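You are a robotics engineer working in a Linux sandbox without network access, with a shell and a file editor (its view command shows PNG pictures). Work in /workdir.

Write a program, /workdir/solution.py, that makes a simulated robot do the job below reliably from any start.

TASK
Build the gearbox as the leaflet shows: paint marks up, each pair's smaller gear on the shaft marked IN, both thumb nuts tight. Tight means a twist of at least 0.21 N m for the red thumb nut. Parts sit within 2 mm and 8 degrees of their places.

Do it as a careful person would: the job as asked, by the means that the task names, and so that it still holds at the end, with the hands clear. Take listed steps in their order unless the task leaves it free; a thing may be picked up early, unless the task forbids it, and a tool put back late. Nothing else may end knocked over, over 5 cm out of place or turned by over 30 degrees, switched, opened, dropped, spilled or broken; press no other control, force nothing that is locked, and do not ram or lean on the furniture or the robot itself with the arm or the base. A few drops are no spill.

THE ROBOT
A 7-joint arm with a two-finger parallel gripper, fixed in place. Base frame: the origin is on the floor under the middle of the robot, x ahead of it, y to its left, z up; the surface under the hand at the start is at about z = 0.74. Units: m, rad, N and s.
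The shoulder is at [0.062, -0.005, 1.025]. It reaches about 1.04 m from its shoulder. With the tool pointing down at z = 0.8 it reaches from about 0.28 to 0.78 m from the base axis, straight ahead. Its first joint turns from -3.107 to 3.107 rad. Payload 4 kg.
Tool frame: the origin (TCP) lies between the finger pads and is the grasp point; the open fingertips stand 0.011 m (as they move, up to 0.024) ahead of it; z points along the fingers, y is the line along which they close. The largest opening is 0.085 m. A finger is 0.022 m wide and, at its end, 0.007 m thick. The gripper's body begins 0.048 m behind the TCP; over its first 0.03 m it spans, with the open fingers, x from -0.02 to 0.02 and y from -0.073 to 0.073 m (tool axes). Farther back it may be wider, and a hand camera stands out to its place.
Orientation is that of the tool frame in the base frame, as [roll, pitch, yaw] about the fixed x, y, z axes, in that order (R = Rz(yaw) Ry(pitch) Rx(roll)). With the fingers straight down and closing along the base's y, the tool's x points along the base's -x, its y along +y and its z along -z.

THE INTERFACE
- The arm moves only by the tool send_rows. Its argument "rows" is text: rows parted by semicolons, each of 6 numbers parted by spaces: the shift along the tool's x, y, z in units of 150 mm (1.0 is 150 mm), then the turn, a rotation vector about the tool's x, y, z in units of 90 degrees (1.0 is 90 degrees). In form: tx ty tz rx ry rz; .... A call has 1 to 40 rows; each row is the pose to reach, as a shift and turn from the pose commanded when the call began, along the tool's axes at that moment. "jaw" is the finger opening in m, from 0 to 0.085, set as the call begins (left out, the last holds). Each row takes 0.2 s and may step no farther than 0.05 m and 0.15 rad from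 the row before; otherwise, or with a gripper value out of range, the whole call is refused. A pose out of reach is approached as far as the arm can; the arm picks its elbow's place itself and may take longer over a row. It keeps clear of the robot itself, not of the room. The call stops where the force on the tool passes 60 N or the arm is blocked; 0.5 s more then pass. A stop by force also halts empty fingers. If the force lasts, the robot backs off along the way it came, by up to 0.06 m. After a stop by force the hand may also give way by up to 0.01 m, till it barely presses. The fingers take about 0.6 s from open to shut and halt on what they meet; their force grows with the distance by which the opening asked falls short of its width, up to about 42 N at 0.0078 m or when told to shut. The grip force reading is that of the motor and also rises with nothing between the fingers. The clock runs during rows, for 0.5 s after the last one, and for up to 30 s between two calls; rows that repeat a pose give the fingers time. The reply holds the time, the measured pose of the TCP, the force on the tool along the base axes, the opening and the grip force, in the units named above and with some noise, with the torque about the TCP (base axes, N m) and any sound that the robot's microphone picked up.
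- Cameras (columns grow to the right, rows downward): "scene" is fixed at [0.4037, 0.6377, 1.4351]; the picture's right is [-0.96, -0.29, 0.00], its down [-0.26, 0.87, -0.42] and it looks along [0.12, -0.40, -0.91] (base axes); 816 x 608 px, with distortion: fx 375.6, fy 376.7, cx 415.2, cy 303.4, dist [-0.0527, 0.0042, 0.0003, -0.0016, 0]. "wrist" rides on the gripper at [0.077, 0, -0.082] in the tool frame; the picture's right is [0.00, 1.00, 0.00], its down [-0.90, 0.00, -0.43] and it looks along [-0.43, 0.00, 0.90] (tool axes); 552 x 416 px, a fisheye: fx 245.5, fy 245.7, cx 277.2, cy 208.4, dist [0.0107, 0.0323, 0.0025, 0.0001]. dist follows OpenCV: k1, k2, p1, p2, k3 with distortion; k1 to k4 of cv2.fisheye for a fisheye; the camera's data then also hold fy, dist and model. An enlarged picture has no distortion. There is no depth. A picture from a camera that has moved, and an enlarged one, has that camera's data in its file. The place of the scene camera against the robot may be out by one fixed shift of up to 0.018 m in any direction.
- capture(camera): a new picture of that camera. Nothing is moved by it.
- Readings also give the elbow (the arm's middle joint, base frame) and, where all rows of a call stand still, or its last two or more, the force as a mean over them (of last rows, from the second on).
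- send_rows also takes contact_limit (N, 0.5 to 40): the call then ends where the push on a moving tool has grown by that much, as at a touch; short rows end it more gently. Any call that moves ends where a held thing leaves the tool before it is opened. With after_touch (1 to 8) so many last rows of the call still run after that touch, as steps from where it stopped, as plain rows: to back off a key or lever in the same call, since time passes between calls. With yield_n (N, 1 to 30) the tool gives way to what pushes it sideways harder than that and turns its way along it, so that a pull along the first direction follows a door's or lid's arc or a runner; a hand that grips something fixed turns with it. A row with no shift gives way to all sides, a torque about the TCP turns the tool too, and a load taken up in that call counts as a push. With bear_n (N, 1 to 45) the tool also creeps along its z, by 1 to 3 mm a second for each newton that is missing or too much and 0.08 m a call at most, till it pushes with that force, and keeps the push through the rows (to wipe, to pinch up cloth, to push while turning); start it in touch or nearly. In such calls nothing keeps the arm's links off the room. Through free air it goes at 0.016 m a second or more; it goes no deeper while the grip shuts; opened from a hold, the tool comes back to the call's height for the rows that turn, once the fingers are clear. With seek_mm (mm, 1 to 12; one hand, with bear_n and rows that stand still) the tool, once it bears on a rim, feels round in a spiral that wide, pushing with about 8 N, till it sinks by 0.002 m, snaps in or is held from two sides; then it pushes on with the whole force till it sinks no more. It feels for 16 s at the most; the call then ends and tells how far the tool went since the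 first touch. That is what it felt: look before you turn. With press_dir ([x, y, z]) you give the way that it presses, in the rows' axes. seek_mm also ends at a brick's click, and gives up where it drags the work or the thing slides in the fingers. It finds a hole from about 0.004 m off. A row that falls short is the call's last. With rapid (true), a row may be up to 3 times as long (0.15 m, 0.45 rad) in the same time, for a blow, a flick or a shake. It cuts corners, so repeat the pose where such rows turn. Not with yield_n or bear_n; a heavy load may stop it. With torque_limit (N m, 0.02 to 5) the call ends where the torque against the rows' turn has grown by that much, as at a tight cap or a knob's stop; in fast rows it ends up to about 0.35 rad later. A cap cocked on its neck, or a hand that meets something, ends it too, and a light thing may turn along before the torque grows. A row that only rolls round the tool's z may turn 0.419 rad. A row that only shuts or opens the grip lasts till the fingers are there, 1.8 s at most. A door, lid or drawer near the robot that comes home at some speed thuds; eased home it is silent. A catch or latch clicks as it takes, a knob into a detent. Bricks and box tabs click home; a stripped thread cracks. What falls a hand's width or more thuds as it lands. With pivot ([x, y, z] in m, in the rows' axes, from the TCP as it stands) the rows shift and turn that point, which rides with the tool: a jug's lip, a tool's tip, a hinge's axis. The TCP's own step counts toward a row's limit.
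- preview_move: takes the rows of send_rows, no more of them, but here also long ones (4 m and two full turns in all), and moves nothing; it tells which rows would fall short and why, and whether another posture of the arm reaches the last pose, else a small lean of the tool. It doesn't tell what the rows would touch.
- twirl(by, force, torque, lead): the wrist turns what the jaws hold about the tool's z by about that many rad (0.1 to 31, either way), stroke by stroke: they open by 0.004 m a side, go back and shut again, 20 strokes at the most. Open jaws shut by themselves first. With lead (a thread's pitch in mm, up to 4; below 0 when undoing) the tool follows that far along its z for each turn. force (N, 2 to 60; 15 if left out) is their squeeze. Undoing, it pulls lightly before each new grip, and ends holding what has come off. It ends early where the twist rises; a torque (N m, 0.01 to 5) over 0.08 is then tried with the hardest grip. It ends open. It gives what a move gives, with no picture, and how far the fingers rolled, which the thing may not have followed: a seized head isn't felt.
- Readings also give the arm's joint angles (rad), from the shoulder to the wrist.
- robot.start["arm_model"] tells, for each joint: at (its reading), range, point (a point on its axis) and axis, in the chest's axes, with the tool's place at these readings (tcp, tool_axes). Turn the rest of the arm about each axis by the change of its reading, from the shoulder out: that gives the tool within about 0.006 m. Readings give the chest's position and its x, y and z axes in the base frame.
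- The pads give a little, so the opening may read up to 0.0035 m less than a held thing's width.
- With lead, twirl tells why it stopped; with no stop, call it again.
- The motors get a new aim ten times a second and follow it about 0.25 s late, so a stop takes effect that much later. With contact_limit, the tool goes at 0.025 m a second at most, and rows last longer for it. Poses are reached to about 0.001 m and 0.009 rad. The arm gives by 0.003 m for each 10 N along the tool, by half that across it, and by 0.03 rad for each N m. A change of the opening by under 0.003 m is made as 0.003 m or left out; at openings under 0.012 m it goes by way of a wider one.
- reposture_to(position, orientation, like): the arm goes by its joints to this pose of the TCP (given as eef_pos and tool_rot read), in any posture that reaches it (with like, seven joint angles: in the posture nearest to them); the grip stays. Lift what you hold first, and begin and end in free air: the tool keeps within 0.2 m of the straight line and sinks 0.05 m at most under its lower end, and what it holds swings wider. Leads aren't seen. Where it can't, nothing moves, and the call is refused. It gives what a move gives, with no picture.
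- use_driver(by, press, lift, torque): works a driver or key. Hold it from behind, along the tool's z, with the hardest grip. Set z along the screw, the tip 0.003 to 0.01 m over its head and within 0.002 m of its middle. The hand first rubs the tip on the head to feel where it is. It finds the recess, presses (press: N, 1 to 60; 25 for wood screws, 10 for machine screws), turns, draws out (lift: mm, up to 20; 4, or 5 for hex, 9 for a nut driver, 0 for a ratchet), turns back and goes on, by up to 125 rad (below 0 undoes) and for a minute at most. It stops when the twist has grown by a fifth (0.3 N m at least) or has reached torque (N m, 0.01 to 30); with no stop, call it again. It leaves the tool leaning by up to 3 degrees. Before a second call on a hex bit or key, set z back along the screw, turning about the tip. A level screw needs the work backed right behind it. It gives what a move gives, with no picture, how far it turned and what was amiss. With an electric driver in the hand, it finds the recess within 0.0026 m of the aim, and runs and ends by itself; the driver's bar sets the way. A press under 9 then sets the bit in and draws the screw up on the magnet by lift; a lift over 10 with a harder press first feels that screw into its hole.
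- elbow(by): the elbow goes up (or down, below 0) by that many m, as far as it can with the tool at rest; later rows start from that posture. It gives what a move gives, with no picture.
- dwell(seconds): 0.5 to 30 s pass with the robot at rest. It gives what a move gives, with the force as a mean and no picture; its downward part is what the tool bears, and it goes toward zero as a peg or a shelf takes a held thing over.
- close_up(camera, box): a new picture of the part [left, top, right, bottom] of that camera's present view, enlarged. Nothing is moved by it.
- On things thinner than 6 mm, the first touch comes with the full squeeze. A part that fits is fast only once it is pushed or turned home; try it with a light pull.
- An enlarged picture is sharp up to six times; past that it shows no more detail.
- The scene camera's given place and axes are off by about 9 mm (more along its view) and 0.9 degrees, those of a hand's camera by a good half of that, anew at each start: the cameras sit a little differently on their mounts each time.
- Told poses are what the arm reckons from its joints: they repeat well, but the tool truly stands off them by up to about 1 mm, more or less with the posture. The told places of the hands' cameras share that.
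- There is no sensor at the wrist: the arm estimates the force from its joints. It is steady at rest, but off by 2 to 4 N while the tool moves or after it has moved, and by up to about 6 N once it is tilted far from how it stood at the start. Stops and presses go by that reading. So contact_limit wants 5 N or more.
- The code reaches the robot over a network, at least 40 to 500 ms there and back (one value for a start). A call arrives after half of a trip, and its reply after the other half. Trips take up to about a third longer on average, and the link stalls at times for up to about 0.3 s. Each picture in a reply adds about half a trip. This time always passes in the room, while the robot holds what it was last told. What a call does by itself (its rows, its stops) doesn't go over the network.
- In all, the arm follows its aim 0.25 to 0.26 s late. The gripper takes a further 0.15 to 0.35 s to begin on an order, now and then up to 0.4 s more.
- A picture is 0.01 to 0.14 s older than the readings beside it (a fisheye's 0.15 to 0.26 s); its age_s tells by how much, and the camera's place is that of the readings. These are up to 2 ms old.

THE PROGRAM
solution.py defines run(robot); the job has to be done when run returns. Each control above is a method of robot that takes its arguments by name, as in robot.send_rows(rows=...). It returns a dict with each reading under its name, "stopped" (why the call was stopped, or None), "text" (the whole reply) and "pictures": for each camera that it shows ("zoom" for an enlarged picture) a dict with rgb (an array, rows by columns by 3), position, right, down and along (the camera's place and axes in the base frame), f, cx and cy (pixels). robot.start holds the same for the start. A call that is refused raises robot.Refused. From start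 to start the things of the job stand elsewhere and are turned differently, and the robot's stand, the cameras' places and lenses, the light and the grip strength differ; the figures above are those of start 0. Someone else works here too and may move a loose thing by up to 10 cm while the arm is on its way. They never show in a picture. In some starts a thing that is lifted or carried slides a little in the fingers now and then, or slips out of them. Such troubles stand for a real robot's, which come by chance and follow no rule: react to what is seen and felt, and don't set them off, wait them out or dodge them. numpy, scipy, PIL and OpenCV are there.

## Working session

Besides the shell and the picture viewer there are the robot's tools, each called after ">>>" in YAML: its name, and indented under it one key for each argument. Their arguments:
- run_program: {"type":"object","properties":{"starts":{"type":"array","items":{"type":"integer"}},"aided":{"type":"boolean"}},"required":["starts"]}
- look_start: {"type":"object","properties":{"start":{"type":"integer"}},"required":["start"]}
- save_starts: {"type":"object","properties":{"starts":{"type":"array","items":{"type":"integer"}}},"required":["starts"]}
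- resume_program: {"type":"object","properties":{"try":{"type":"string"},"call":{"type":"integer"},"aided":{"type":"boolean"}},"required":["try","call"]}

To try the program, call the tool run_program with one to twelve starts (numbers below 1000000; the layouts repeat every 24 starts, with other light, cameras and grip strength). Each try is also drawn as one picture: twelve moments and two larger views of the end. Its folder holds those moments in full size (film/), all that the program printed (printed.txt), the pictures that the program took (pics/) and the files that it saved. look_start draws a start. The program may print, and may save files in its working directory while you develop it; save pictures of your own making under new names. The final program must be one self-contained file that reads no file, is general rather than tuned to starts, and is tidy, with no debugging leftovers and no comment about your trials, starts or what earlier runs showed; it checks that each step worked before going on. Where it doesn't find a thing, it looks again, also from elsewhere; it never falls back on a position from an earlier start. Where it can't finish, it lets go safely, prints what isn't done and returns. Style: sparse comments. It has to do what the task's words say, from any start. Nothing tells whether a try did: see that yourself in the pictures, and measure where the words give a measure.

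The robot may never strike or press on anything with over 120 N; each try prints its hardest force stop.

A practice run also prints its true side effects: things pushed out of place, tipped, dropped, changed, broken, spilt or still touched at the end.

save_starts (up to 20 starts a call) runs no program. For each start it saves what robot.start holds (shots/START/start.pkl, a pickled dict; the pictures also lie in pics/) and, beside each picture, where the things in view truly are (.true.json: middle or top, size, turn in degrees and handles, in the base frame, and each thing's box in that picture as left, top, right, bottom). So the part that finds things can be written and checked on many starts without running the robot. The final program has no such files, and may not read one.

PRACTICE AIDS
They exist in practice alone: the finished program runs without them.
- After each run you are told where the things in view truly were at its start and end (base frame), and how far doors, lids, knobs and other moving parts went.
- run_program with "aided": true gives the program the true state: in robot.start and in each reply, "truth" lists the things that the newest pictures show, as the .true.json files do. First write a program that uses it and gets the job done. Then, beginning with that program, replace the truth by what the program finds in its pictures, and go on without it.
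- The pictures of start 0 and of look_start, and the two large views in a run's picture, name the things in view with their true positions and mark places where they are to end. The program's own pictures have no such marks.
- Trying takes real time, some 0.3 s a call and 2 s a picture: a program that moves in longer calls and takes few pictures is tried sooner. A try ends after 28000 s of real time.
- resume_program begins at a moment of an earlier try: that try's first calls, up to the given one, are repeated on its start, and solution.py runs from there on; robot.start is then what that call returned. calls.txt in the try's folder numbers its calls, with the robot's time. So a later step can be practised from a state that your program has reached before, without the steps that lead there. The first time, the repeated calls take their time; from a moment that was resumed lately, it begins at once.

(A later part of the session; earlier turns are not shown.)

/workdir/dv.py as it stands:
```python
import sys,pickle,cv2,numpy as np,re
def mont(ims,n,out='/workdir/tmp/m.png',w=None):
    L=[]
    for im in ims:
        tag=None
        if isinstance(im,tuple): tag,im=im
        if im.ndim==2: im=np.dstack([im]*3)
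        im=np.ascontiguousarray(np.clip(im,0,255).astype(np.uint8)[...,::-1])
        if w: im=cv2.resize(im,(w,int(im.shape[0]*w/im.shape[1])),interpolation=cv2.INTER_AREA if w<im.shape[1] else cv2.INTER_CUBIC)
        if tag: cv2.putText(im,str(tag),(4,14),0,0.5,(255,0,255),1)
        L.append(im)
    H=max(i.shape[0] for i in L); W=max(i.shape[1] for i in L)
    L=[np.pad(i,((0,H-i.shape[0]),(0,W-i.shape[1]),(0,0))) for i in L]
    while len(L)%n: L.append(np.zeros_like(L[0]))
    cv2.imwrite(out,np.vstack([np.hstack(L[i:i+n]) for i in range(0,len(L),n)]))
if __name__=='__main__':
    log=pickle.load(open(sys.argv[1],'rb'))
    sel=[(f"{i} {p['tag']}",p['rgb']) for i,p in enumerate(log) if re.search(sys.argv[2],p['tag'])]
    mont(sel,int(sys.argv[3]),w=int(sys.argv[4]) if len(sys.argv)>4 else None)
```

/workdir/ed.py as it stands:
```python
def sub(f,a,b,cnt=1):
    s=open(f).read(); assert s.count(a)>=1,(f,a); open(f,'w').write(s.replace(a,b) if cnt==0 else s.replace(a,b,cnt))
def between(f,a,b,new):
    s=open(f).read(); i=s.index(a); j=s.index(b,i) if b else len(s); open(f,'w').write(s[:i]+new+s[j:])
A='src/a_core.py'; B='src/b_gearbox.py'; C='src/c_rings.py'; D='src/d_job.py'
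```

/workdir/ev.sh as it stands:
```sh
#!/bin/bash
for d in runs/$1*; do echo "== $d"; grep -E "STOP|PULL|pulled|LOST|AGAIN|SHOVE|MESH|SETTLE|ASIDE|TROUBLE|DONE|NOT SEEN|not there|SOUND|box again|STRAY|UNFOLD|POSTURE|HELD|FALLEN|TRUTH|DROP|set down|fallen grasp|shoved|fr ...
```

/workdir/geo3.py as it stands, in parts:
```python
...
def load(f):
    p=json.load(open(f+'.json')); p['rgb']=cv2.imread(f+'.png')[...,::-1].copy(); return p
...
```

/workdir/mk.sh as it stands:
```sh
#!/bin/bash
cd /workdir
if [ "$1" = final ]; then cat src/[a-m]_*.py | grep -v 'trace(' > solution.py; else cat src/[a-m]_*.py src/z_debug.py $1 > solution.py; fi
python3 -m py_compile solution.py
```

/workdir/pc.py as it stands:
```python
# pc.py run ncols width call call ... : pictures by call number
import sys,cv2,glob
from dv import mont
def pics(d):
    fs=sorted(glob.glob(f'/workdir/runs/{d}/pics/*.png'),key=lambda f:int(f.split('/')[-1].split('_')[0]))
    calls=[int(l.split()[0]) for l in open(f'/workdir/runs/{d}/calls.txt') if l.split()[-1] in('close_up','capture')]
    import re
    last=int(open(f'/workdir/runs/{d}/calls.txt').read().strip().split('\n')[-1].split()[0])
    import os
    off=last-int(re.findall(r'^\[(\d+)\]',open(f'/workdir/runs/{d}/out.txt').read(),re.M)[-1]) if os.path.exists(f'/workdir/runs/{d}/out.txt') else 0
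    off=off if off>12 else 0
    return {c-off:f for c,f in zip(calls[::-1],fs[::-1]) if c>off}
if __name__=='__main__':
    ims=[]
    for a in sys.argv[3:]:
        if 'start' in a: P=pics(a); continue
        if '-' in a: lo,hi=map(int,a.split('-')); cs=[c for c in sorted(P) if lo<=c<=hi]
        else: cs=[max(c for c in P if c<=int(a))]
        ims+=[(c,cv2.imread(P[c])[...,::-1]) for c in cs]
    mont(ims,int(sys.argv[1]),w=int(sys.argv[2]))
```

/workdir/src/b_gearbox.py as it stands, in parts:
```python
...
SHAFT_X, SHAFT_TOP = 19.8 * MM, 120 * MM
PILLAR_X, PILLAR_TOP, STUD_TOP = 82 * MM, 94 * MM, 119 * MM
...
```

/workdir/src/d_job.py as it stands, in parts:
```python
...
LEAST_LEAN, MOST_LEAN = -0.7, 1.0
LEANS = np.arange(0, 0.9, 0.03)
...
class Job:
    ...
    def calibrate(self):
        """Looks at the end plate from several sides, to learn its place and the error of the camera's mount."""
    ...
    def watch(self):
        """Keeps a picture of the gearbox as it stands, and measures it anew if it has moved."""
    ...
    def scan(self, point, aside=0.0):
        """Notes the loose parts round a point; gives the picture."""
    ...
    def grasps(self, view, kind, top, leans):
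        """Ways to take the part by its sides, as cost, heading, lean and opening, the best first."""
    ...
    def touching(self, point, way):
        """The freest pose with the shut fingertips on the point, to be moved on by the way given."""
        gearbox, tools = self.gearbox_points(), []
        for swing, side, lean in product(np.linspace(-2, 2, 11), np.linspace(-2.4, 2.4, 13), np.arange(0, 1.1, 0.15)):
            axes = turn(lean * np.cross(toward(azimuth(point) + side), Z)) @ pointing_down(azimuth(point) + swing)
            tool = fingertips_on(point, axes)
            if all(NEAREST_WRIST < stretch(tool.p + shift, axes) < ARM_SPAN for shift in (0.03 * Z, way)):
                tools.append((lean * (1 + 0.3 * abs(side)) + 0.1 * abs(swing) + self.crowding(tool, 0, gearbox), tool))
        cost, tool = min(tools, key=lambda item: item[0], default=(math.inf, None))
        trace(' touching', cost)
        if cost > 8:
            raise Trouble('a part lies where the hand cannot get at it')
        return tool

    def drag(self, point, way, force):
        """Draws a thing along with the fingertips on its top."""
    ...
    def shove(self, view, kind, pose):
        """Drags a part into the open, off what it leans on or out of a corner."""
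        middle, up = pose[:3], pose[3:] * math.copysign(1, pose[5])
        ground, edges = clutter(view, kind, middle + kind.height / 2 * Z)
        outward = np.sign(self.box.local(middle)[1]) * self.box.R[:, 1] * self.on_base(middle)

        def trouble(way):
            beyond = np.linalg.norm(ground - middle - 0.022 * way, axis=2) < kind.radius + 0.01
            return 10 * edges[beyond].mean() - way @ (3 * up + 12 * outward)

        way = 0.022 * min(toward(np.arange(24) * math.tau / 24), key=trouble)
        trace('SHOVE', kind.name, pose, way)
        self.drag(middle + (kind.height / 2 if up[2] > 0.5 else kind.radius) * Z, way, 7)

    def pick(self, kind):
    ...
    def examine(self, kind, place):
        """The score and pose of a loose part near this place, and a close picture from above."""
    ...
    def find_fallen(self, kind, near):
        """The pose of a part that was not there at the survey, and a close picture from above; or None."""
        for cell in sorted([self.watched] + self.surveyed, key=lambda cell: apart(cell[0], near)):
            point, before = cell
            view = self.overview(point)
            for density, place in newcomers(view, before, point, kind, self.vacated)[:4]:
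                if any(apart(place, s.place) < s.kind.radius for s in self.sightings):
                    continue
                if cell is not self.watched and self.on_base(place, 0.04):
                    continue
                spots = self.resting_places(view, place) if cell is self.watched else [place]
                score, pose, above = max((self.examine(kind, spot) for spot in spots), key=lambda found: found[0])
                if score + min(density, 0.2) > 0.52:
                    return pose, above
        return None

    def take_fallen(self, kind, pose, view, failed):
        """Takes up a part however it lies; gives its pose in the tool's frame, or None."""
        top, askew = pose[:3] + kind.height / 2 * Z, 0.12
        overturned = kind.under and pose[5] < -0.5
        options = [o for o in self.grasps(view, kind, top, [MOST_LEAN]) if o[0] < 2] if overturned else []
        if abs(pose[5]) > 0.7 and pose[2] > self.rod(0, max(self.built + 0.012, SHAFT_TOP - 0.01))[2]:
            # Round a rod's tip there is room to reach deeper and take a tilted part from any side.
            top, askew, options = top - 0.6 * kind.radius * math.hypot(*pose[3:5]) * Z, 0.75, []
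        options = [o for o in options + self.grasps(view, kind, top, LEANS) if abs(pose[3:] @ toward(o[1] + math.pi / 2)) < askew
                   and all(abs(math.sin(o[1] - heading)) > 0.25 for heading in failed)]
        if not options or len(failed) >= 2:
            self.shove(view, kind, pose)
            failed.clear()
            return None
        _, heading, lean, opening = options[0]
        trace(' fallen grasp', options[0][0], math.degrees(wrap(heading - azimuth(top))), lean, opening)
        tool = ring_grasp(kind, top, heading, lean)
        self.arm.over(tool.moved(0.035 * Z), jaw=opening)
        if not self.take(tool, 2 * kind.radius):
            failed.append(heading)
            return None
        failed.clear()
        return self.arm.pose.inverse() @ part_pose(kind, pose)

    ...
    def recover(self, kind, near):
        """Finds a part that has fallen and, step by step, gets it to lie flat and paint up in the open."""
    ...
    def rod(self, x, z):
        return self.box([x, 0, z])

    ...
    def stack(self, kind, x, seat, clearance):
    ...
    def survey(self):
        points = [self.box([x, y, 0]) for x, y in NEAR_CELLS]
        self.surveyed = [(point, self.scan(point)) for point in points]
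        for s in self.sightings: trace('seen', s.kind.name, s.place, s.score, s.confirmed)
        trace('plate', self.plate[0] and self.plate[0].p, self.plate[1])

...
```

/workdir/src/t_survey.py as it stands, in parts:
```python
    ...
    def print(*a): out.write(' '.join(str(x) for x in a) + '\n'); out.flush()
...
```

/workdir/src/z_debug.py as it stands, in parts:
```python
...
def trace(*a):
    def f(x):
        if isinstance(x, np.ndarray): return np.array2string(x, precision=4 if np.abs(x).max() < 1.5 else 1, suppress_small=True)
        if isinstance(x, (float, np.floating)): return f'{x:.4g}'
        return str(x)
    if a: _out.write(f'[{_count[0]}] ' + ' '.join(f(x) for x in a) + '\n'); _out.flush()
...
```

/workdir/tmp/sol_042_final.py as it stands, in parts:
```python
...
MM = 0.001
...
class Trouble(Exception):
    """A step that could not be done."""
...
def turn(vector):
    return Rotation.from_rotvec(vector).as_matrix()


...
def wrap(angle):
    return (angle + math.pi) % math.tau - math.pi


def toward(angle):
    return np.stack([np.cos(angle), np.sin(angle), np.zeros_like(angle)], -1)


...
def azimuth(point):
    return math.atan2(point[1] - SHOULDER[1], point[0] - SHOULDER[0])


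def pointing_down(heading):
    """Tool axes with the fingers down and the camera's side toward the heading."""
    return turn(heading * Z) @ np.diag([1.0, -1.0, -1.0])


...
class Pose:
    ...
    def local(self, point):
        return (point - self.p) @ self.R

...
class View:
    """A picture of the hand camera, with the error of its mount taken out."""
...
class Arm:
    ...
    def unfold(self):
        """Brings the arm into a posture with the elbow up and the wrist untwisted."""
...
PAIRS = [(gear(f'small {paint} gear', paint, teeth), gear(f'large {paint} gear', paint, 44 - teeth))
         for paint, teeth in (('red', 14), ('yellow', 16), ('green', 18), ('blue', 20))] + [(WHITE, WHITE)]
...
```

```bash
cd /workdir; ./ev.sh 045 | grep -vE "fresh [0-9\[]|POSTURE|held thing left|UNFOLD|SOUND|set down|LOST" | cut -c1-190
```

```text
== runs/045_start66
[68] DROP at bronze bush [3.1 1.7 0. ]
[88] FALLEN bronze bush [0.6868 0.412  0.758 ] 0.7491 [ 0.6916  0.4159  0.7458  0.0319 -0.006  -0.9995] [ 38.6 110.4  -6.7]
[89] TRUTH [([0.582, 0.357, 0.768], 0), ([0.691, 0.417, 0.744], 180)]
[187] DROP at large green gear [-1.6  2.9  0. ]
[202] DROP at small blue gear [-1.1 -5.3  0. ]
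[248] FALLEN small blue gear [0.1539 0.5066 0.758 ] 0.2306 [ 0.1676  0.505   0.7467 -0.7038 -0.7045  0.0908] [-448.5 -102.2   -5.9]
[249] TRUTH [([2.667, -2.927, 0.006], 180)]
[286] PLATE ASIDE [ -30. -170.    0.] [ 0.196  -0.5676  0.5545] 0.0439
[386] TROUBLE no small blue gear was found
== runs/045_start69
[162] DROP at large green gear [ 4.8 -1.8  0. ]
[182] FALLEN large green gear [0.6213 0.1981 0.758 ] 0.6728 [ 0.6163  0.202   0.7709  0.021  -0.025  -0.9995] [ 61.6 -28.3  18.1]
[188] FALLEN large green gear [0.6123 0.2163 0.8727] 0.2 [0.609  0.2224 0.8552 0.5329 0.8449 0.0463] [ 40.7 -22.9 102.5]
[194] FALLEN large green gear [0.6168 0.2072 0.8152] 0.2096 [0.6146 0.2141 0.8027 0.5426 0.8034 0.2452] [ 50.8 -22.9  50. ]
[195] TRUTH [([0.616, 0.203, 0.77], 180)]
[195] SHOVE large green gear [ 0.6163  0.202   0.7709 -0.     -0.     -1.    ] [-0.0156 -0.0156  0.    ]
[198]  shoved [-12.9 -14.1  -5.5] [3.  4.2 7.6] None
[207] FALLEN large green gear [0.5618 0.1641 0.758 ] 0.6123 [ 0.5616  0.1597  0.7461 -0.0436 -0.0164  0.9989] [ 65.5 -97.4  -6.6]
[208] TRUTH [([0.561, 0.161, 0.746], 0)]
[246] DROP at large blue gear [-4.1  2.   0. ]
[266] FALLEN large blue gear [0.6238 0.2956 0.758 ] 0.2773 [ 0.6365  0.3083  0.7642 -0.7722 -0.5299 -0.3507] [-14.5  48.5  11.5]
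[272] FALLEN large blue gear [0.6141 0.2844 0.8727] 0.2254 [0.6299 0.2836 0.8717 0.8389 0.5176 0.1683] [  2.1  29.1 119. ]
[278] FALLEN large blue gear [0.618  0.2888 0.8272] 0.3029 [ 0.6127  0.2754  0.8285  0.8584 -0.4139  0.303 ] [-0.8 10.2 75.8]
[292] FALLEN large blue gear [0.282  0.3152 0.758 ] 0.2599 [0.2801 0.3063 0.7443 0.7074 0.6922 0.1431] [-214.8 -246.4   -8.4]
[312] FALLEN large blue gear [0.3948 0.572  0.758 ] 0.2221 [ 0.4084  0.5585  0.7465 -0.7167 -0.6949 -0.0589] [-349.9    2.3   -6.2]
[317] TRUTH [([0.61, 0.277, 0.828], 107)]
[354] PLATE ASIDE [  10. -170.    0.] [ 0.6703 -0.0254  0.4871] 0.0439
[447] TROUBLE no large blue gear was found
== runs/045_start73
[98] DROP at large red gear [-4.6  2.   0. ]
[118] FALLEN large red gear [0.7146 0.2736 0.758 ] 0.6556 [ 0.7232  0.2794  0.7469  0.0031  0.0103 -0.9999] [ 95.7 122.6  -6. ]
[119] TRUTH [([0.723, 0.28, 0.746], 180)]
[119]  fallen grasp 0.8621 70 1 0.0666
[135] FALLEN large red gear [0.4834 0.1707 0.758 ] 0.4536 [ 0.4802  0.1674  0.7694  0.3708 -0.9279  0.0376] [   2.9 -128.3   16.5]
[136] TRUTH [([0.48, 0.168, 0.769], 90)]
[136]  fallen grasp 0.2227 -85 0 0.0666
[152] FALLEN large red gear [0.4719 0.1682 0.758 ] 0.6188 [ 0.4753  0.1704  0.7469  0.0168 -0.0091  0.9998] [  -2.6 -129.6   -6.1]
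[153] TRUTH [([0.475, 0.171, 0.746], 0)]
[187] AGAIN large yellow gear
[191] not there large yellow gear [0.4104 0.3676 0.754 ]
[263] DROP at large blue gear [-2.7 -3.8  0. ]
[296] FALLEN large blue gear [0.3369 0.0472 0.758 ] 0.1086 [0.3431 0.0459 0.7438 0.6468 0.5622 0.5154] [  -8.2 -311.2   -9.2]
[325] FALLEN large blue gear [0.2267 0.1203 0.758 ] 0.09523 [ 0.2165  0.1116  0.751   0.7111 -0.6334  0.3053] [-144.2 -354.1   -2. ]
[336] FALLEN large blue gear [ 0.4656 -0.0816  0.758 ] 0.1309 [ 0.482  -0.0796  0.7728 -0.7159  0.6861  0.1293] [ 178.8 -301.8   19.8]
[355] FALLEN large blue gear [0.1815 0.4077 0.758 ] 0.2238 [ 0.1869  0.413   0.751  -0.6936 -0.7189  0.0465] [-378.1 -161.7   -2. ]
[356] TRUTH [([0.173, -0.085, 0.052], 0)]
[393] PLATE ASIDE [  10. -170.    0.] [-0.0398 -0.4169 -0.6815] 0.044
[493] TROUBLE no large blue gear was found
== runs/045_start74
[67] DROP at bronze bush [-3.4  3.9  0. ]
[87] FALLEN bronze bush [0.4093 0.2371 0.758 ] 0.7057 [ 0.4079  0.2346  0.7488  0.1437 -0.989   0.0346] [ -2.2 -99.9  -3.8]
[88] TRUTH [([0.408, 0.234, 0.749], 90), ([0.469, 0.315, 0.768], 0)]
[88]  fallen grasp 0.8025 -110 0 0.029
[107] FALLEN bronze bush [0.3813 0.2137 0.758 ] 0.7391 [0.3855 0.2159 0.7449 0.0599 0.0311 0.9977] [  -3.8 -129.    -7.7]
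[108] TRUTH [([0.386, 0.215, 0.744], 0), ([0.469, 0.315, 0.768], 0)]
[146] DROP at large red gear [-1.   3.6  0. ]
[166] FALLEN large red gear [0.5838 0.3551 0.758 ] 0.6071 [ 0.5903  0.3579  0.7464 -0.0066  0.0136  0.9999] [ 32.2 117.5  -6.2]
[167] TRUTH [([0.59, 0.357, 0.746], 0)]
[220] DROP at small green gear [ 1.8 -2.9  0. ]
[243] FALLEN small green gear [0.3493 0.2206 0.758 ] 0.6512 [ 0.346   0.2179  0.7462  0.0331  0.02   -0.9993] [ -32.3 -156.5   -6.4]
[244] TRUTH [([0.346, 0.217, 0.746], 180)]
[244]  fallen grasp 0.2187 -65 1 0.045
[263] FALLEN small green gear [0.3868 0.2152 0.758 ] 0.4886 [ 0.3871  0.2148  0.7585 -0.5319  0.8464  0.0263] [  -1.9 -128.6    5.9]
[264] TRUTH [([0.387, 0.214, 0.758], 90)]
[264]  fallen grasp 0.2486 -85 0 0.045
[283] FALLEN small green gear [0.3883 0.2062 0.758 ] 0.607 [0.3918 0.2073 0.7456 0.0277 0.024  0.9993] [   6.7 -130.3   -7. ]
[284] TRUTH [([0.392, 0.207, 0.746], 0)]
[309] DROP at large green gear [ 0.3 -4.2  0. ]
[338] FALLEN large green gear [0.2818 0.2672 0.758 ] 0.6274 [ 0.2776  0.274   0.7553  0.2816 -0.2699  0.9208] [-119.9 -168.3    2.7]
[339] TRUTH [([0.278, 0.274, 0.755], 23)]
[339]  fallen grasp 0.272 70 0 0.0594
[358] FALLEN large green gear [0.3853 0.2112 0.758 ] 0.6155 [ 0.3889  0.2131  0.7459  0.0067 -0.0126  0.9999] [   0.6 -128.5   -6.7]
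[359] TRUTH [([0.389, 0.212, 0.746], 0)]
[382] DROP at small blue gear [3.6 1.3 0. ]
[429] FALLEN small blue gear [0.0957 0.4276 0.758 ] 0.2065 [ 0.0922  0.4383  0.7454 -0.7022 -0.7026  0.1153] [-366.6 -191.6   -7.2]
[438] TRUTH [([0.486, 0.299, 0.822], 117)]
[493] PLATE ASIDE [  -0. -170.    0.] [0.303  0.4501 0.8068] 0.0441
[593] TROUBLE no small blue gear was found
== runs/045_start76
[53] DROP at bronze bush [4.6 1.5 0. ]
[73] FALLEN bronze bush [0.6325 0.3241 0.758 ] 0.7404 [ 0.6331  0.3248  0.7687 -0.0235  0.0201 -0.9995] [-3.4 29.7 16.2]
[79] FALLEN bronze bush [0.6231 0.3151 0.8726] 0.3594 [ 0.629   0.3272  0.897  -0.7057 -0.6851 -0.1808] [ -8.   28.2 144.4]
[80] TRUTH [([0.633, 0.326, 0.768], 180), ([0.787, 0.014, 0.748], 0)]
[80] SHOVE bronze bush [0.6331 0.3248 0.7687 0.     0.     1.    ] [0.0156 0.0156 0.    ]
[80] TROUBLE a part lies where the hand cannot get at it
== runs/045_start77
[67] DROP at bronze bush [0.7 4.  0. ]
[87] FALLEN bronze bush [0.6702 0.3756 0.758 ] 0.7702 [ 0.6717  0.3751  0.7461  0.0601 -0.0197  0.998 ] [27.8 72.7 -7.3]
[88] TRUTH [([0.672, 0.375, 0.744], 0), ([0.585, 0.367, 0.768], 0)]
[124] FALLEN small red gear [0.372 0.434 0.758] 0.6047 [ 0.3749  0.4327  0.756  -0.3478 -0.0727  0.9348] [-201.  -124.9    2.6]
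[125] TRUTH [([0.375, 0.433, 0.755], 25)]
[125]  fallen grasp 0.7358 -45 0 0.0378
[141] FALLEN small red gear [0.4927 0.2707 0.758 ] 0.6375 [ 0.4953  0.2718  0.7468  0.0315 -0.0087  0.9995] [  -0.2 -129.8   -6.7]
[142] TRUTH [([0.495, 0.272, 0.746], 0)]
[167] DROP at large red gear [-2.  -4.8  0. ]
[187] FALLEN large red gear [0.4422 0.3206 0.758 ] 0.622 [ 0.4442  0.3187  0.7472  0.0102 -0.0037  0.9999] [ -68.6 -140.9   -6.2]
[188] TRUTH [([0.444, 0.319, 0.746], 0)]
[241] FALLEN large yellow gear [0.4155 0.4395 0.758 ] 0.6013 [ 0.4168  0.4376  0.7507 -0.0065  0.0227  0.9997] [-178.9  -88.9   -2.7]
[242] TRUTH [([0.416, 0.438, 0.75], 0)]
[280] DROP at large green gear [ 1.  -3.8  0. ]
[309] FALLEN large green gear [0.3862 0.3067 0.758 ] 0.5977 [ 0.3818  0.3124  0.757   0.3096 -0.305   0.9006] [-102.2 -193.8    3.5]
[310] TRUTH [([0.382, 0.312, 0.756], 27)]
[310]  fallen grasp 0.449 80 0 0.0594
[326] FALLEN large green gear [0.4927 0.2702 0.758 ] 0.6276 [ 0.4961  0.2713  0.7468  0.0006 -0.0088  1.    ] [   0.7 -129.5   -6.6]
[327] TRUTH [([0.496, 0.271, 0.746], 0)]
[365] DROP at large blue gear [2.4 3.6 0. ]
[385] FALLEN large blue gear [0.7337 0.3406 0.758 ] 0.608 [ 0.7275  0.3404  0.7473 -0.0193 -0.0219  0.9996] [89.6 95.1 -6.1]
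[386] TRUTH [([0.727, 0.34, 0.746], 0)]
[409] FALLEN large blue gear [0.7417 0.2636 0.758 ] 0.6196 [0.7346 0.2717 0.7607 0.0362 0.0017 0.9993] [148.   58.1   7.3]
[410] TRUTH [([0.735, 0.271, 0.76], 0)]
[410]  fallen grasp 0.967 -30 0.09 0.0558
[426] FALLEN large blue gear [0.4927 0.2702 0.758 ] 0.6179 [0.4955 0.2715 0.7473 0.0175 0.0085 0.9998] [   0.2 -129.8   -6.2]
[427] TRUTH [([0.495, 0.271, 0.746], 0)]
[465] DROP at white gear [-4.3  0.8  0. ]
[485] FALLEN white gear [0.6542 0.4156 0.758 ] 0.4535 [ 0.6497  0.4115  0.7632 -0.6562  0.7539  0.0321] [-14.3  77.9   9.8]
[486] TRUTH [([0.585, 0.367, 0.827], 0), ([0.65, 0.411, 0.761], 90)]
[486] SHOVE white gear [ 0.6497  0.4115  0.7632 -0.6562  0.7539  0.0321] [-0.011   0.0191  0.    ]
[489]  shoved [-11.3  18.8 -11.4] [-0.9  0.7  0.3] None
[500] FALLEN white gear [0.6402 0.4281 0.758 ] 0.6736 [ 0.6408  0.4291  0.7466 -0.0111  0.0121 -0.9999] [-33.7  81.8  -6.8]
[501] TRUTH [([0.585, 0.367, 0.827], 0), ([0.64, 0.429, 0.746], 180)]
[501]  fallen grasp 1.238 0 0.06 0.0522
[517] FALLEN white gear [0.4912 0.2702 0.758 ] 0.6898 [ 0.4955  0.2713  0.7471  0.0105 -0.0156 -0.9998] [   0.4 -130.    -6.3]
[518] TRUTH [([0.585, 0.367, 0.827], 0), ([0.495, 0.271, 0.746], 180)]
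[518]  fallen grasp 0.2769 -60 1 0.0522
[537] FALLEN white gear [0.4957 0.2752 0.758 ] 0.5018 [ 0.4948  0.2737  0.7622 -0.5206  0.8523 -0.0504] [  -1.9 -129.     8.7]
[538] TRUTH [([0.585, 0.367, 0.827], 0), ([0.494, 0.274, 0.761], 90)]
[538]  fallen grasp 0.3709 -85 0 0.0522
[554] FALLEN white gear [0.4742 0.2957 0.758 ] 0.6727 [ 0.4777  0.2986  0.7471 -0.0306 -0.0119 -0.9995] [ -32.1 -127.    -6.3]
[555] TRUTH [([0.585, 0.367, 0.827], 0), ([0.477, 0.299, 0.746], 180)]
[555]  fallen grasp 0.2445 -65 1 0.0522
[571] FALLEN white gear [0.4962 0.2752 0.758 ] 0.4986 [ 0.4955  0.2735  0.7635 -0.5327  0.8456 -0.0342] [  -1.4 -128.6   10.1]
[572] TRUTH [([0.585, 0.367, 0.827], 0), ([0.495, 0.274, 0.761], 90)]
[572]  fallen grasp 0.3856 -85 0 0.0522
[588] FALLEN white gear [0.4947 0.2677 0.758 ] 0.5863 [ 0.4985  0.2682  0.7473 -0.0112 -0.0102  0.9999] [   4.7 -129.5   -6.2]
[589] TRUTH [([0.585, 0.367, 0.827], 0), ([0.498, 0.268, 0.746], 0)]
[612] DROP at black spacer [3.  3.3 0. ]
[632] FALLEN black spacer [0.6962 0.4021 0.758 ] 0.7623 [ 0.7053  0.4066  0.748   0.0854 -0.0051  0.9963] [ 23.9 118.6  -5.4]
[633] TRUTH [([0.705, 0.407, 0.746], 180), ([0.91, -0.035, 0.746], 0)]
[639] AGAIN black spacer
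[645] AGAIN black spacer
[647] SHOVE black spacer [0.7053 0.4071 0.748  0.     0.     1.    ] [-0.0057 -0.0213  0.    ]
[650]  shoved [ -3.3 -18.4  -4.8] [-0.6  1.5  7. ] None
[651] AGAIN black spacer
[674] DROP at black spacer [ 1.9 -4.5  0. ]
[694] FALLEN black spacer [0.6602 0.3671 0.758 ] 0.429 [ 0.6616  0.3512  0.7627 -0.7388 -0.5651 -0.3671] [40.4 50.   9.3]
[695] TRUTH [([0.585, 0.367, 0.839], 180), ([0.7, 0.478, 0.136], 180)]
[695] SHOVE black spacer [ 0.6616  0.3512  0.7627 -0.7388 -0.5651 -0.3671] [0.0156 0.0156 0.    ]
[695] TROUBLE a part lies where the hand cannot get at it
```

```bash
cd /workdir && for d in runs/03[4-9]_*; do echo -n "$(basename $d): "; grep -E "LOST" $d/out.txt | sed -E 's/.*LOST ([a-z ]+) \[[^]]*\] ?(\[[^]]*\])?.*/\1 \2/' | tr -s ' ' | tr '\n' ';'; echo; done; cat runs/042_start77/pics/$(ls runs/042_start77/pics | grep json | sed -n 60p); python3 - <<'EOF'
from pc import pics
P=pics('042_start77'); print(P[159],P[177])
EOF
```

```text
034_start14: 
034_start16: 
034_start18: 
034_start22: bronze bush [ 119.9 -118.1 81.9];black spacer [281. -95.3 44.1];black spacer [ 90.5 -85.7 102.2];
035_start14: 
035_start19: plate ;
035_start20: 
035_start22: large blue gear [-114. -89.5 84. ];
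036_start21: small blue gear [-296.6 -194.5 40.5];large blue gear [-165.6 -56.8 83.4];
036_start23: bronze bush [ 79.8 -82.9 110.6];small green gear [-127.5 -102.2 83.6];
036_start48: large yellow gear [-84.4 -80.8 84.1];ball bearing [168.5 -31. 83.8];ball bearing [ 205.6 -116.6 47.4];
036_start49: 
036_start50: plate ;
036_start51: white gear [-164.9 -54.5 40.8];
037_start38: 
037_start46: 
037_start49: 
037_start50: 
037_start52: small red gear [-20. 0.2 149.7];large blue gear [-213. -50.7 40.1];black spacer [151.6 -87.2 86.2];
037_start53: 
038_start54: 
038_start55: 
038_start56: 
038_start57: small blue gear [-284.7 -202.5 39.6];white gear [-30. 1.5 153.3];thumb nut [370.2 -67.7 44.1];
038_start58: 
038_start59: 
038_start60: 
038_start61: 
039_start63: small red gear [-203.1 -96. 58.6];
039_start65: 
{"position": [0.3593, 0.4969, 0.8802], "right": [0.7513, 0.6599, -0.0013], "down": [0.5957, -0.6774, 0.4316], "along": [0.2841, -0.325, -0.902], "f": 1163.3, "cx": 269.1, "cy": 173.8, "age_s": 0.213}/workdir/runs/042_start77/pics/190_zoom.png /workdir/runs/042_start77/pics/210_zoom.png
```

```bash
cd /workdir && cat > p.py <<'EOF'
from ed import *
sub(D,'''        for swing, side, lean in product(np.linspace(-2, 2, 11), np.linspace(-2.4, 2.4, 13), np.arange(0, 1.1, 0.15)):
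            axes = turn(lean * np.cross(toward(azimuth(point) + side), Z)) @ pointing_down(azimuth(point) + swing)
''','''        swings = [swing for swing in wrap(self.box.yaw - azimuth(point) + np.arange(16) * math.tau / 16) if abs(swing) < 2.1]
        for swing, side, lean in product(swings, np.arange(16) * math.tau / 16 - math.pi, np.arange(0, 1.1, 0.12)):
            axes = turn(lean * np.cross(toward(azimuth(point) + side), Z)) @ pointing_down(azimuth(point) + swing)
''')
sub(D,'''        way = 0.022 * min(toward(np.arange(24) * math.tau / 24), key=trouble)
        trace('SHOVE', kind.name, pose, way)
        self.drag(middle + (kind.height / 2 if up[2] > 0.5 else kind.radius) * Z, way, 7)
''','''        way = min(toward(np.arange(24) * math.tau / 24), key=trouble)
        trace('SHOVE', kind.name, pose, way)
        self.drag(middle + (kind.height / 2 * Z + 5 * MM * outward if up[2] > 0.5 else kind.radius * Z), 0.022 * way, 7)
''')
EOF
python3 p.py
cat > src/t_x.py <<'EOF'


import json, sys
sys.path.insert(0, '/workdir')
def _load(self, f):
    d = json.load(open(f.replace('.png', '.json'))); d['rgb'] = cv2.imread(f)[..., ::-1]
    return View(d, self.arm.mount)
def _jrun(self):
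    self.arm.unfold()
    if not (self.calibrate() or self.calibrate()):
        raise Trouble('the end plate could not be measured')
    self.survey()
    self.built = 0.0445
    self.watched = (self.box([0, -0.02, 0]), _load(self, '/workdir/runs/042_start77/pics/190_zoom.png'))
    kind = PAIRS[2][0]
    self.sightings = [s for s in self.sightings if s.kind is not kind]
    self.recover(kind, self.rod(-SHAFT_X, 0.15))
    self.stack(kind, -SHAFT_X, 0.0565, 0.002)
    trace('DONE')
Job.run = _jrun
EOF
./mk.sh src/t_x.py
```

```text
(no output)
```

>>> resume_program:
  try: "042_start77"
  call: 171
  aided: true

```text
start 77: the program ran to its end; ended at 606 s after 148 calls; force stops 0; side effects: none; picture: runs/046_start77/film.png
truly, at the start (base frame, m): gearbox end plate middle [0.597, 0.352, 0.806], turned -52.0 degrees; bronze bush middle [0.633, 0.103, 0.748], turned -45.0 degrees; bronze bush middle [0.679, 0.148, 0.748], turned -45.0 degrees; small red marked gear middle [0.262, 0.446, 0.75], turned -10.0 degrees; large red marked gear middle [0.341, 0.624, 0.75], turned -45.0 degrees; small yellow marked gear middle [0.149, 0.461, 0.746], turned 148.0 degrees; large yellow marked gear middle [0.41, 0.438, 0.75], turned -45.0 degrees; small green marked gear middle [0.361, 0.375, 0.75], turned -45.0 degrees; large green marked gear middle [0.246, 0.557, 0.75], turned 84.0 degrees; small blue marked gear middle [0.249, 0.375, 0.746], turned 53.0 degrees; large blue marked gear middle [0.463, 0.631, 0.746], turned 75.0 degrees; white marked gear middle [0.346, 0.502, 0.75], turned -45.0 degrees; white marked gear middle [0.468, 0.496, 0.75], turned -45.0 degrees; black spacer middle [0.675, 0.06, 0.75], turned -45.0 degrees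; black spacer middle [0.91, -0.035, 0.746], turned -110.0 degrees; bearing plate middle [0.806, 0.148, 0.758], turned -45.0 degrees
truly, at the end (base frame, m): gearbox end plate middle [0.597, 0.352, 0.806], turned -52.0 degrees; bronze bush middle [0.585, 0.367, 0.768], turned -61.0 degrees; small red marked gear middle [0.585, 0.367, 0.779], turned -82.0 degrees; large red marked gear middle [0.61, 0.336, 0.779], turned -17.0 degrees; small yellow marked gear middle [0.585, 0.367, 0.791], turned 135.0 degrees; large yellow marked gear middle [0.61, 0.336, 0.791], turned -49.0 degrees; small green marked gear middle [0.585, 0.367, 0.803], turned 30.0 degrees; large green marked gear middle [0.246, 0.557, 0.75], turned 84.0 degrees; small blue marked gear middle [0.249, 0.375, 0.746], turned 53.0 degrees; large blue marked gear middle [0.463, 0.631, 0.746], turned 75.0 degrees; white marked gear middle [0.346, 0.502, 0.75], turned -45.0 degrees; white marked gear middle [0.468, 0.496, 0.75], turned -45.0 degrees; black spacer middle [0.675, 0.06, 0.75], turned -45.0 degrees; black spacer middle [0.91, -0.035, 0.746], turned -110.0 degrees; bearing plate middle [0.806, 0.148, 0.758], turned -45.0 degrees; small ball bearing middle [0.718, 0.018, 0.75], turned -45.0 degrees
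```

```bash
cd /workdir && grep -v "seen " runs/046_start77/out.txt | cut -c1-200; python3 pc.py 4 370 045_start69 274-278 045_start74 398-404
```

```text
[7] squares 0.717
[19] mount [-0.0002  0.0035  0.0051  0.0054 -0.0061 -0.0093] [0.5976 0.3519 0.7529] -51.86 0.0004463 0.4219 6
[45] plate [0.8062 0.1488 0.764 ] 0.9828
[50]  fresh [0.3439]
[56] FALLEN small green gear [0.5918 0.3946 0.758 ] 0.2058 [ 0.589   0.3923  0.7765 -0.5031 -0.8642 -0.003 ] [-37.   18.2  23.6]
[62] FALLEN small green gear [0.5878 0.3772 0.8729] 0.5014 [0.5875 0.3699 0.8726 0.3131 0.4019 0.8605] [-20.3   3.2 119.7]
[68] FALLEN small green gear [0.5902 0.3877 0.8034] 0.2679 [0.608  0.3887 0.8208 0.7621 0.5943 0.2569] [-22.5  30.9  67.9]
[68]  fallen grasp 0.5082 -85 0 0.045
[71]  down [ 0.1872  0.0971 -0.4326] None [-0.4  0.   0.9]
[72]  shut 0.0258 0.3 [ 0.7 -0.1 -0.3]
[75]  fresh [0.3076]
[81] FALLEN small green gear [0.6618 0.4251 0.758 ] 0.6199 [ 0.6672  0.4291  0.7464  0.0501  0.0075 -0.9987] [-17.7 102.5  -6.4]
[81]  fallen grasp 1.311 5 0.18 0.045
[84]  down [-0.0535 -0.1463 -0.7735] None [-0.2 -0.1  1.4]
[85]  shut 0.0354 18.5 [ 0.1 -0.6  1.2]
[85]  route [63, 100, 100, 134, 167, 168, 168, 168, 168, 168, 168, 134, 100, 100, 94, 52]
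[87]  set down 0.18 [-0.1374  0.6859 -0.904 ] 0.0354 [0.089, 0.939, -0.618, 1.583, 0.442, 0.782, 1.312] stopped in row 10: the force on the tool changed by as much as was asked; the commanded pose now
[91]  fresh [0.3774]
[97] FALLEN small green gear [0.4923 0.2709 0.758 ] 0.6685 [ 0.4956  0.2719  0.7459  0.0122 -0.0325 -0.9994] [  -0.1 -129.6   -7. ]
[97]  fallen grasp 0.2458 -60 1 0.045
[100]  down [0.5991 0.4593 0.339 ] None [-1.6  0.1 -0.9]
[101]  shut 0.0354 18 [-0.5  1.5 -1.6]
[101]  route [54, 57, 60, 62, 63, 64, 64, 64, 64, 64, 63, 61, 59, 55]
[103]  set down -0.5508 [-0.0465  0.339  -1.0443] 0.0354 [-0.084, 1.035, -0.557, 1.478, -0.073, 0.878, -1.223] stopped in row 10: the force on the tool changed by as much as was asked; the commanded p
[107]  fresh [0.2601]
[107] UNFOLD [-0.372, 0.141, -1.021, 1.81, 0.164, 1.059, -0.161]
[116] FALLEN small green gear [0.4988 0.2764 0.758 ] 0.5152 [ 0.4995  0.2754  0.758  -0.5319  0.8468 -0.0047] [  -0.4 -124.4    5.2]
[116]  fallen grasp 0.2626 -85 0 0.045
[119]  down [-0.1918  0.0165 -0.667 ] None [-0.9  0.5  1.4]
[120]  shut 0.0354 22.2 [-1.2  1.1  0.4]
[120]  route [65, 65, 65, 65, 65, 64, 63, 60]
[122]  set down -1.575 [ 0.2  0.4 -3.5] 0.0354 [0.119, 1.011, -0.082, 1.443, -0.658, 1.093, -0.75] None
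[126]  fresh [0.4057]
[132] FALLEN small green gear [0.4953 0.2669 0.758 ] 0.5869 [ 0.4985  0.2684  0.7459  0.0201 -0.0011  0.9998] [   4.5 -129.5   -7. ]
[134]  watch [0.0013 0.2035 0.    ] 4.28e-05 0.8193
[136] grasp small green gear [0.4985 0.2679 0.754 ] 0.311 -55 0 0.045
[138]  fit [0.4982 0.2682 0.7528] [ 0.0007  0.0244 -0.    ] 0.8333
[140]  down [ 0.3139  0.0478 -0.1499] None [-0.5  1.1  1.2]
[141]  shut 0.0354 22.3 [-0.5  1.1  1.4]
[141]  route [61, 96, 96, 132, 168, 168, 168, 162]
[142]  entered [-0.1192  0.3431  0.4365] [ 0.5 -0.2  0.8]
[143]  lowered [ -0.3  -0.  -48.5] [-0.2192  0.2431  0.1864]  [-0.1  2.8  0.5]
[147]  seat small green gear [-0.5636  0.0482 -1.    ] 0.8195 [ 45.8 128.6  62.4]
[147] DONE
[148] END
```

View /workdir/tmp/m.png

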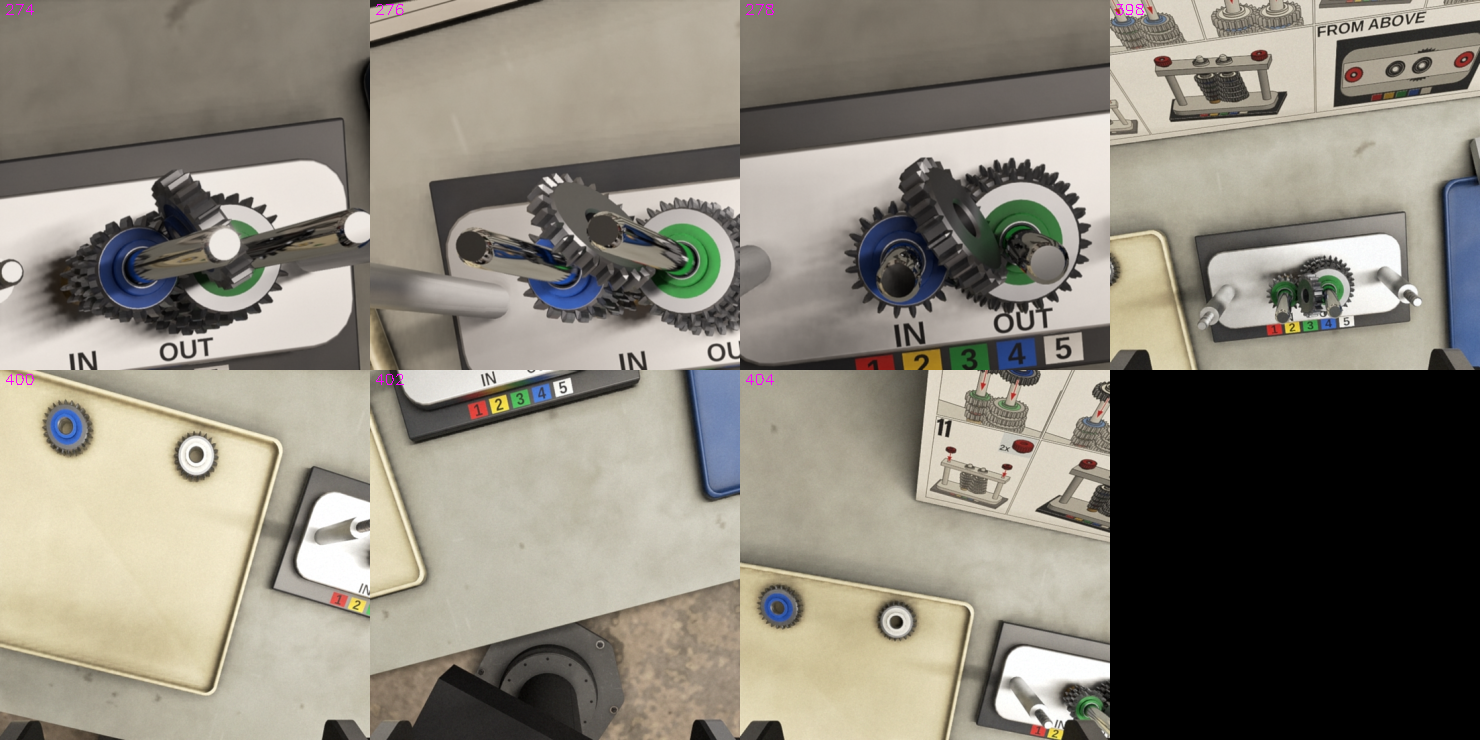

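```bash
cd /workdir && cat > p.py <<'EOF'
from ed import *
between(D,"        top, askew = pose[:3]","        if not options or len(failed) >= 2:",'''        perched = pose[2] > self.rod(0, max(self.built + 0.012, SHAFT_TOP - 0.01))[2]
        top = pose[:3] + (kind.height / 2 - 3 * MM * perched) * Z
        overturned = kind.under and pose[5] < -0.5
        options = [o for o in self.grasps(view, kind, top, [MOST_LEAN]) if o[0] < 2] if overturned and not perched else []
        options += self.grasps(view, kind, top, LEANS)
        options = [o for askew in ((0.08, 0.16, 0.24, 0.35) if perched else (0.12,)) for o in options
                   if abs(pose[3:] @ toward(o[1] + math.pi / 2)) < askew and all(abs(math.sin(o[1] - h)) > 0.25 for h in failed)]
''')
sub(D,'''                    return pose, above
        return None
''','''                    return pose, above
        if self.built < PILLAR_TOP:
            # A gear that stands on edge between the shafts hardly shows against the others.
            score, pose, above = self.examine(kind, self.rod(0, self.built + 0.012))
            if score > 0.25 and abs(self.box.local(pose[:3])[0]) < 8 * MM and abs(pose[5]) < 0.7:
                return pose, above
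        return None
''')
EOF
python3 p.py; ./mk.sh src/t_x.py
```

```text
(no output)
```

>>> resume_program:
  try: "042_start77"
  call: 171
  aided: true

```text
start 77: the program ran to its end; ended at 500 s after 100 calls; force stops 0; side effects: none; picture: runs/047_start77/film.png
truly, at the start (base frame, m): gearbox end plate middle [0.597, 0.352, 0.806], turned -52.0 degrees; bronze bush middle [0.633, 0.103, 0.748], turned -45.0 degrees; bronze bush middle [0.679, 0.148, 0.748], turned -45.0 degrees; small red marked gear middle [0.262, 0.446, 0.75], turned -10.0 degrees; large red marked gear middle [0.341, 0.624, 0.75], turned -45.0 degrees; small yellow marked gear middle [0.149, 0.461, 0.746], turned 148.0 degrees; large yellow marked gear middle [0.41, 0.438, 0.75], turned -45.0 degrees; small green marked gear middle [0.361, 0.375, 0.75], turned -45.0 degrees; large green marked gear middle [0.246, 0.557, 0.75], turned 84.0 degrees; small blue marked gear middle [0.249, 0.375, 0.746], turned 53.0 degrees; large blue marked gear middle [0.463, 0.631, 0.746], turned 75.0 degrees; white marked gear middle [0.346, 0.502, 0.75], turned -45.0 degrees; white marked gear middle [0.468, 0.496, 0.75], turned -45.0 degrees; black spacer middle [0.675, 0.06, 0.75], turned -45.0 degrees; black spacer middle [0.91, -0.035, 0.746], turned -110.0 degrees; bearing plate middle [0.806, 0.148, 0.758], turned -45.0 degrees
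truly, at the end (base frame, m): gearbox end plate middle [0.597, 0.352, 0.806], turned -52.0 degrees; bronze bush middle [0.585, 0.367, 0.768], turned -61.0 degrees; small red marked gear middle [0.585, 0.367, 0.779], turned -82.0 degrees; large red marked gear middle [0.61, 0.336, 0.779], turned -17.0 degrees; small yellow marked gear middle [0.585, 0.367, 0.791], turned 136.0 degrees; large yellow marked gear middle [0.61, 0.336, 0.791], turned -49.0 degrees; small green marked gear middle [0.585, 0.367, 0.803], turned 38.0 degrees; large green marked gear middle [0.246, 0.557, 0.75], turned 84.0 degrees; small blue marked gear middle [0.249, 0.375, 0.746], turned 53.0 degrees; large blue marked gear middle [0.463, 0.631, 0.746], turned 75.0 degrees; white marked gear middle [0.346, 0.502, 0.75], turned -45.0 degrees; white marked gear middle [0.468, 0.496, 0.75], turned -45.0 degrees; black spacer middle [0.675, 0.06, 0.75], turned -45.0 degrees; black spacer middle [0.91, -0.035, 0.746], turned -110.0 degrees; bearing plate middle [0.806, 0.148, 0.758], turned -45.0 degrees; small ball bearing middle [0.718, 0.018, 0.75], turned -45.0 degrees
```

```bash
cd /workdir && grep -v "seen " runs/047_start77/out.txt | cut -c1-200
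cat > src/t_x.py <<'EOF'


def _jrun(self):
    self.arm.unfold()
    if not (self.calibrate() or self.calibrate()):
        raise Trouble('the end plate could not be measured')
    self.surveyed = [(p, self.scan(p)) for p in [self.box([0, -0.2, 0])]]
    first = self.box.p[0] < 0.55
    self.built = 0.0565 if first else 0.0685
    self.watch()
    kind = PAIRS[3][0 if first else 1]
    self.recover(kind, self.rod(-SHAFT_X, 0.15))
    self.stack(kind, -SHAFT_X if first else SHAFT_X, 0.0685, 0.002 if first else 0.01)
    trace('DONE')
Job.run = _jrun
EOF
./mk.sh src/t_x.py; sed -n '250,254p' runs/045_start69/calls.txt;  sed -n '388,392p' runs/045_start74/calls.txt
```

```text
[7] squares 0.7123
[19] mount [-0.0002  0.0035  0.005   0.0054 -0.0059 -0.0112] [0.5974 0.352  0.7529] -51.76 0.0009902 0.4668 6
[45] plate [0.8067 0.1493 0.764 ] 0.9827
[50]  fresh [0.3471]
[56] FALLEN small green gear [0.5912 0.3947 0.758 ] 0.2008 [0.5966 0.4117 0.7646 0.7878 0.5755 0.2196] [-47.4  36.2  11.8]
[62] FALLEN small green gear [0.5874 0.3772 0.8729] 0.5024 [0.5872 0.3698 0.8732 0.3347 0.4268 0.8401] [-20.3   3.  120.3]
[68] FALLEN small green gear [0.5897 0.3878 0.8034] 0.2031 [ 0.5846  0.3692  0.7949 -0.0417 -0.2378  0.9704] [-21.4   0.5  42. ]
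[68]  fallen grasp 0.8742 10 0 0.045
[71]  down [ 0.2586 -0.1138 -0.0359] None [-0.3  0.8  0.7]
[72]  shut 0.0357 18.9 [-0.6 -0.3 -0.9]
[72]  route [173, 173, 173, 172, 172, 171, 156, 117, 117, 102, 99, 76, 52, 51]
[74]  set down 0.5717 [-0.2638  0.2684 -0.4193] 0.0357 [-0.213, 1.148, -0.841, 1.489, 0.265, 0.873, 1.653] stopped in row 10: the force on the tool changed by as much as was asked; the commanded pose 
[78]  fresh [0.4117]
[84] FALLEN small green gear [0.4918 0.2697 0.758 ] 0.5995 [ 0.4952  0.2716  0.7464  0.0112 -0.0031  0.9999] [  -0.1 -130.1   -6.5]
[86]  watch [-0.2315  0.1396  0.    ] 0.0004444 0.8193
[88] grasp small green gear [0.4957 0.2711 0.754 ] 0.3294 -60 0 0.045
[90]  fit [0.4954 0.2711 0.7531] [ 0.0071  0.0168 -0.    ] 0.8056
[92]  down [ 0.2412  0.1546 -0.0539] None [-1.   1.5  0.8]
[93]  shut 0.0357 19.1 [-0.8  1.4  0.6]
[93]  route [61, 96, 132, 168, 168, 168, 162]
[94]  entered [ 0.4726 -0.7563 -0.146 ] [-1.3  2.4  0.8]
[95]  lowered [  0.6  -0.4 -48.9] [ 0.0726 -0.7563 -0.3199]  [0.1 1.6 1. ]
[99]  seat small green gear [ 0.5636 -0.0482  1.    ] 0.8217 [ 42.  118.8  56.8]
[99] DONE
[100] END
250 521.2 s send_rows
251 521.6 s close_up
252 525.2 s send_rows
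253 525.4 s close_up
254 530.0 s send_rows
388 790.1 s send_rows
389 790.3 s close_up
390 794.7 s send_rows
391 794.9 s close_up
392 797.5 s send_rows
```

>>> resume_program:
  try: "045_start69"
  call: 260
  aided: true

```text
start 69: the program ran to its end; ended at 918 s after 183 calls; force stops 0; side effects: none; picture: runs/048_start69/film.png
truly, at the start (base frame, m): gearbox end plate middle [0.605, 0.269, 0.806], turned -55.0 degrees; bronze bush middle [0.633, 0.032, 0.748], turned -45.0 degrees; bronze bush middle [0.679, 0.078, 0.748], turned -45.0 degrees; small red marked gear middle [0.295, 0.328, 0.75], turned -118.0 degrees; large red marked gear middle [0.418, 0.592, 0.746], turned -85.0 degrees; small yellow marked gear middle [0.161, 0.386, 0.746], turned 145.0 degrees; large yellow marked gear middle [0.41, 0.368, 0.75], turned -45.0 degrees; small green marked gear middle [0.361, 0.304, 0.75], turned -45.0 degrees; large green marked gear middle [0.11, 0.442, 0.746], turned 112.0 degrees; small blue marked gear middle [0.223, 0.422, 0.75], turned 161.0 degrees; large blue marked gear middle [0.428, 0.475, 0.75], turned -112.0 degrees; white marked gear middle [0.203, 0.537, 0.746], turned -130.0 degrees; white marked gear middle [0.498, 0.407, 0.75], turned 48.0 degrees; black spacer middle [0.675, -0.01, 0.75], turned -45.0 degrees; black spacer middle [0.796, -0.073, 0.75], turned -5.0 degrees; bearing plate middle [0.806, 0.078, 0.758], turned -45.0 degrees
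truly, at the end (base frame, m): gearbox end plate middle [0.604, 0.269, 0.806], turned -55.0 degrees; bronze bush middle [0.593, 0.286, 0.768], turned -62.0 degrees; small red marked gear middle [0.593, 0.286, 0.779], turned 134.0 degrees; large red marked gear middle [0.616, 0.253, 0.779], turned -31.0 degrees; small yellow marked gear middle [0.593, 0.286, 0.791], turned 179.0 degrees; large yellow marked gear middle [0.616, 0.253, 0.791], turned -29.0 degrees; small green marked gear middle [0.593, 0.286, 0.803], turned -36.0 degrees; large green marked gear middle [0.616, 0.253, 0.803], turned -8.0 degrees; small blue marked gear middle [0.593, 0.286, 0.815], turned 47.0 degrees; large blue marked gear middle [0.645, 0.44, 0.762], turned 165.0 degrees; white marked gear middle [0.203, 0.537, 0.746], turned -130.0 degrees; white marked gear middle [0.498, 0.407, 0.75], turned 48.0 degrees; black spacer middle [0.675, -0.01, 0.75], turned -45.0 degrees; black spacer middle [0.796, -0.073, 0.75], turned -5.0 degrees; bearing plate middle [0.47, 0.164, 0.746], turned -67.0 degrees; small ball bearing middle [0.718, -0.053, 0.75], turned -45.0 degrees
Not done: no large blue gear was found
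```

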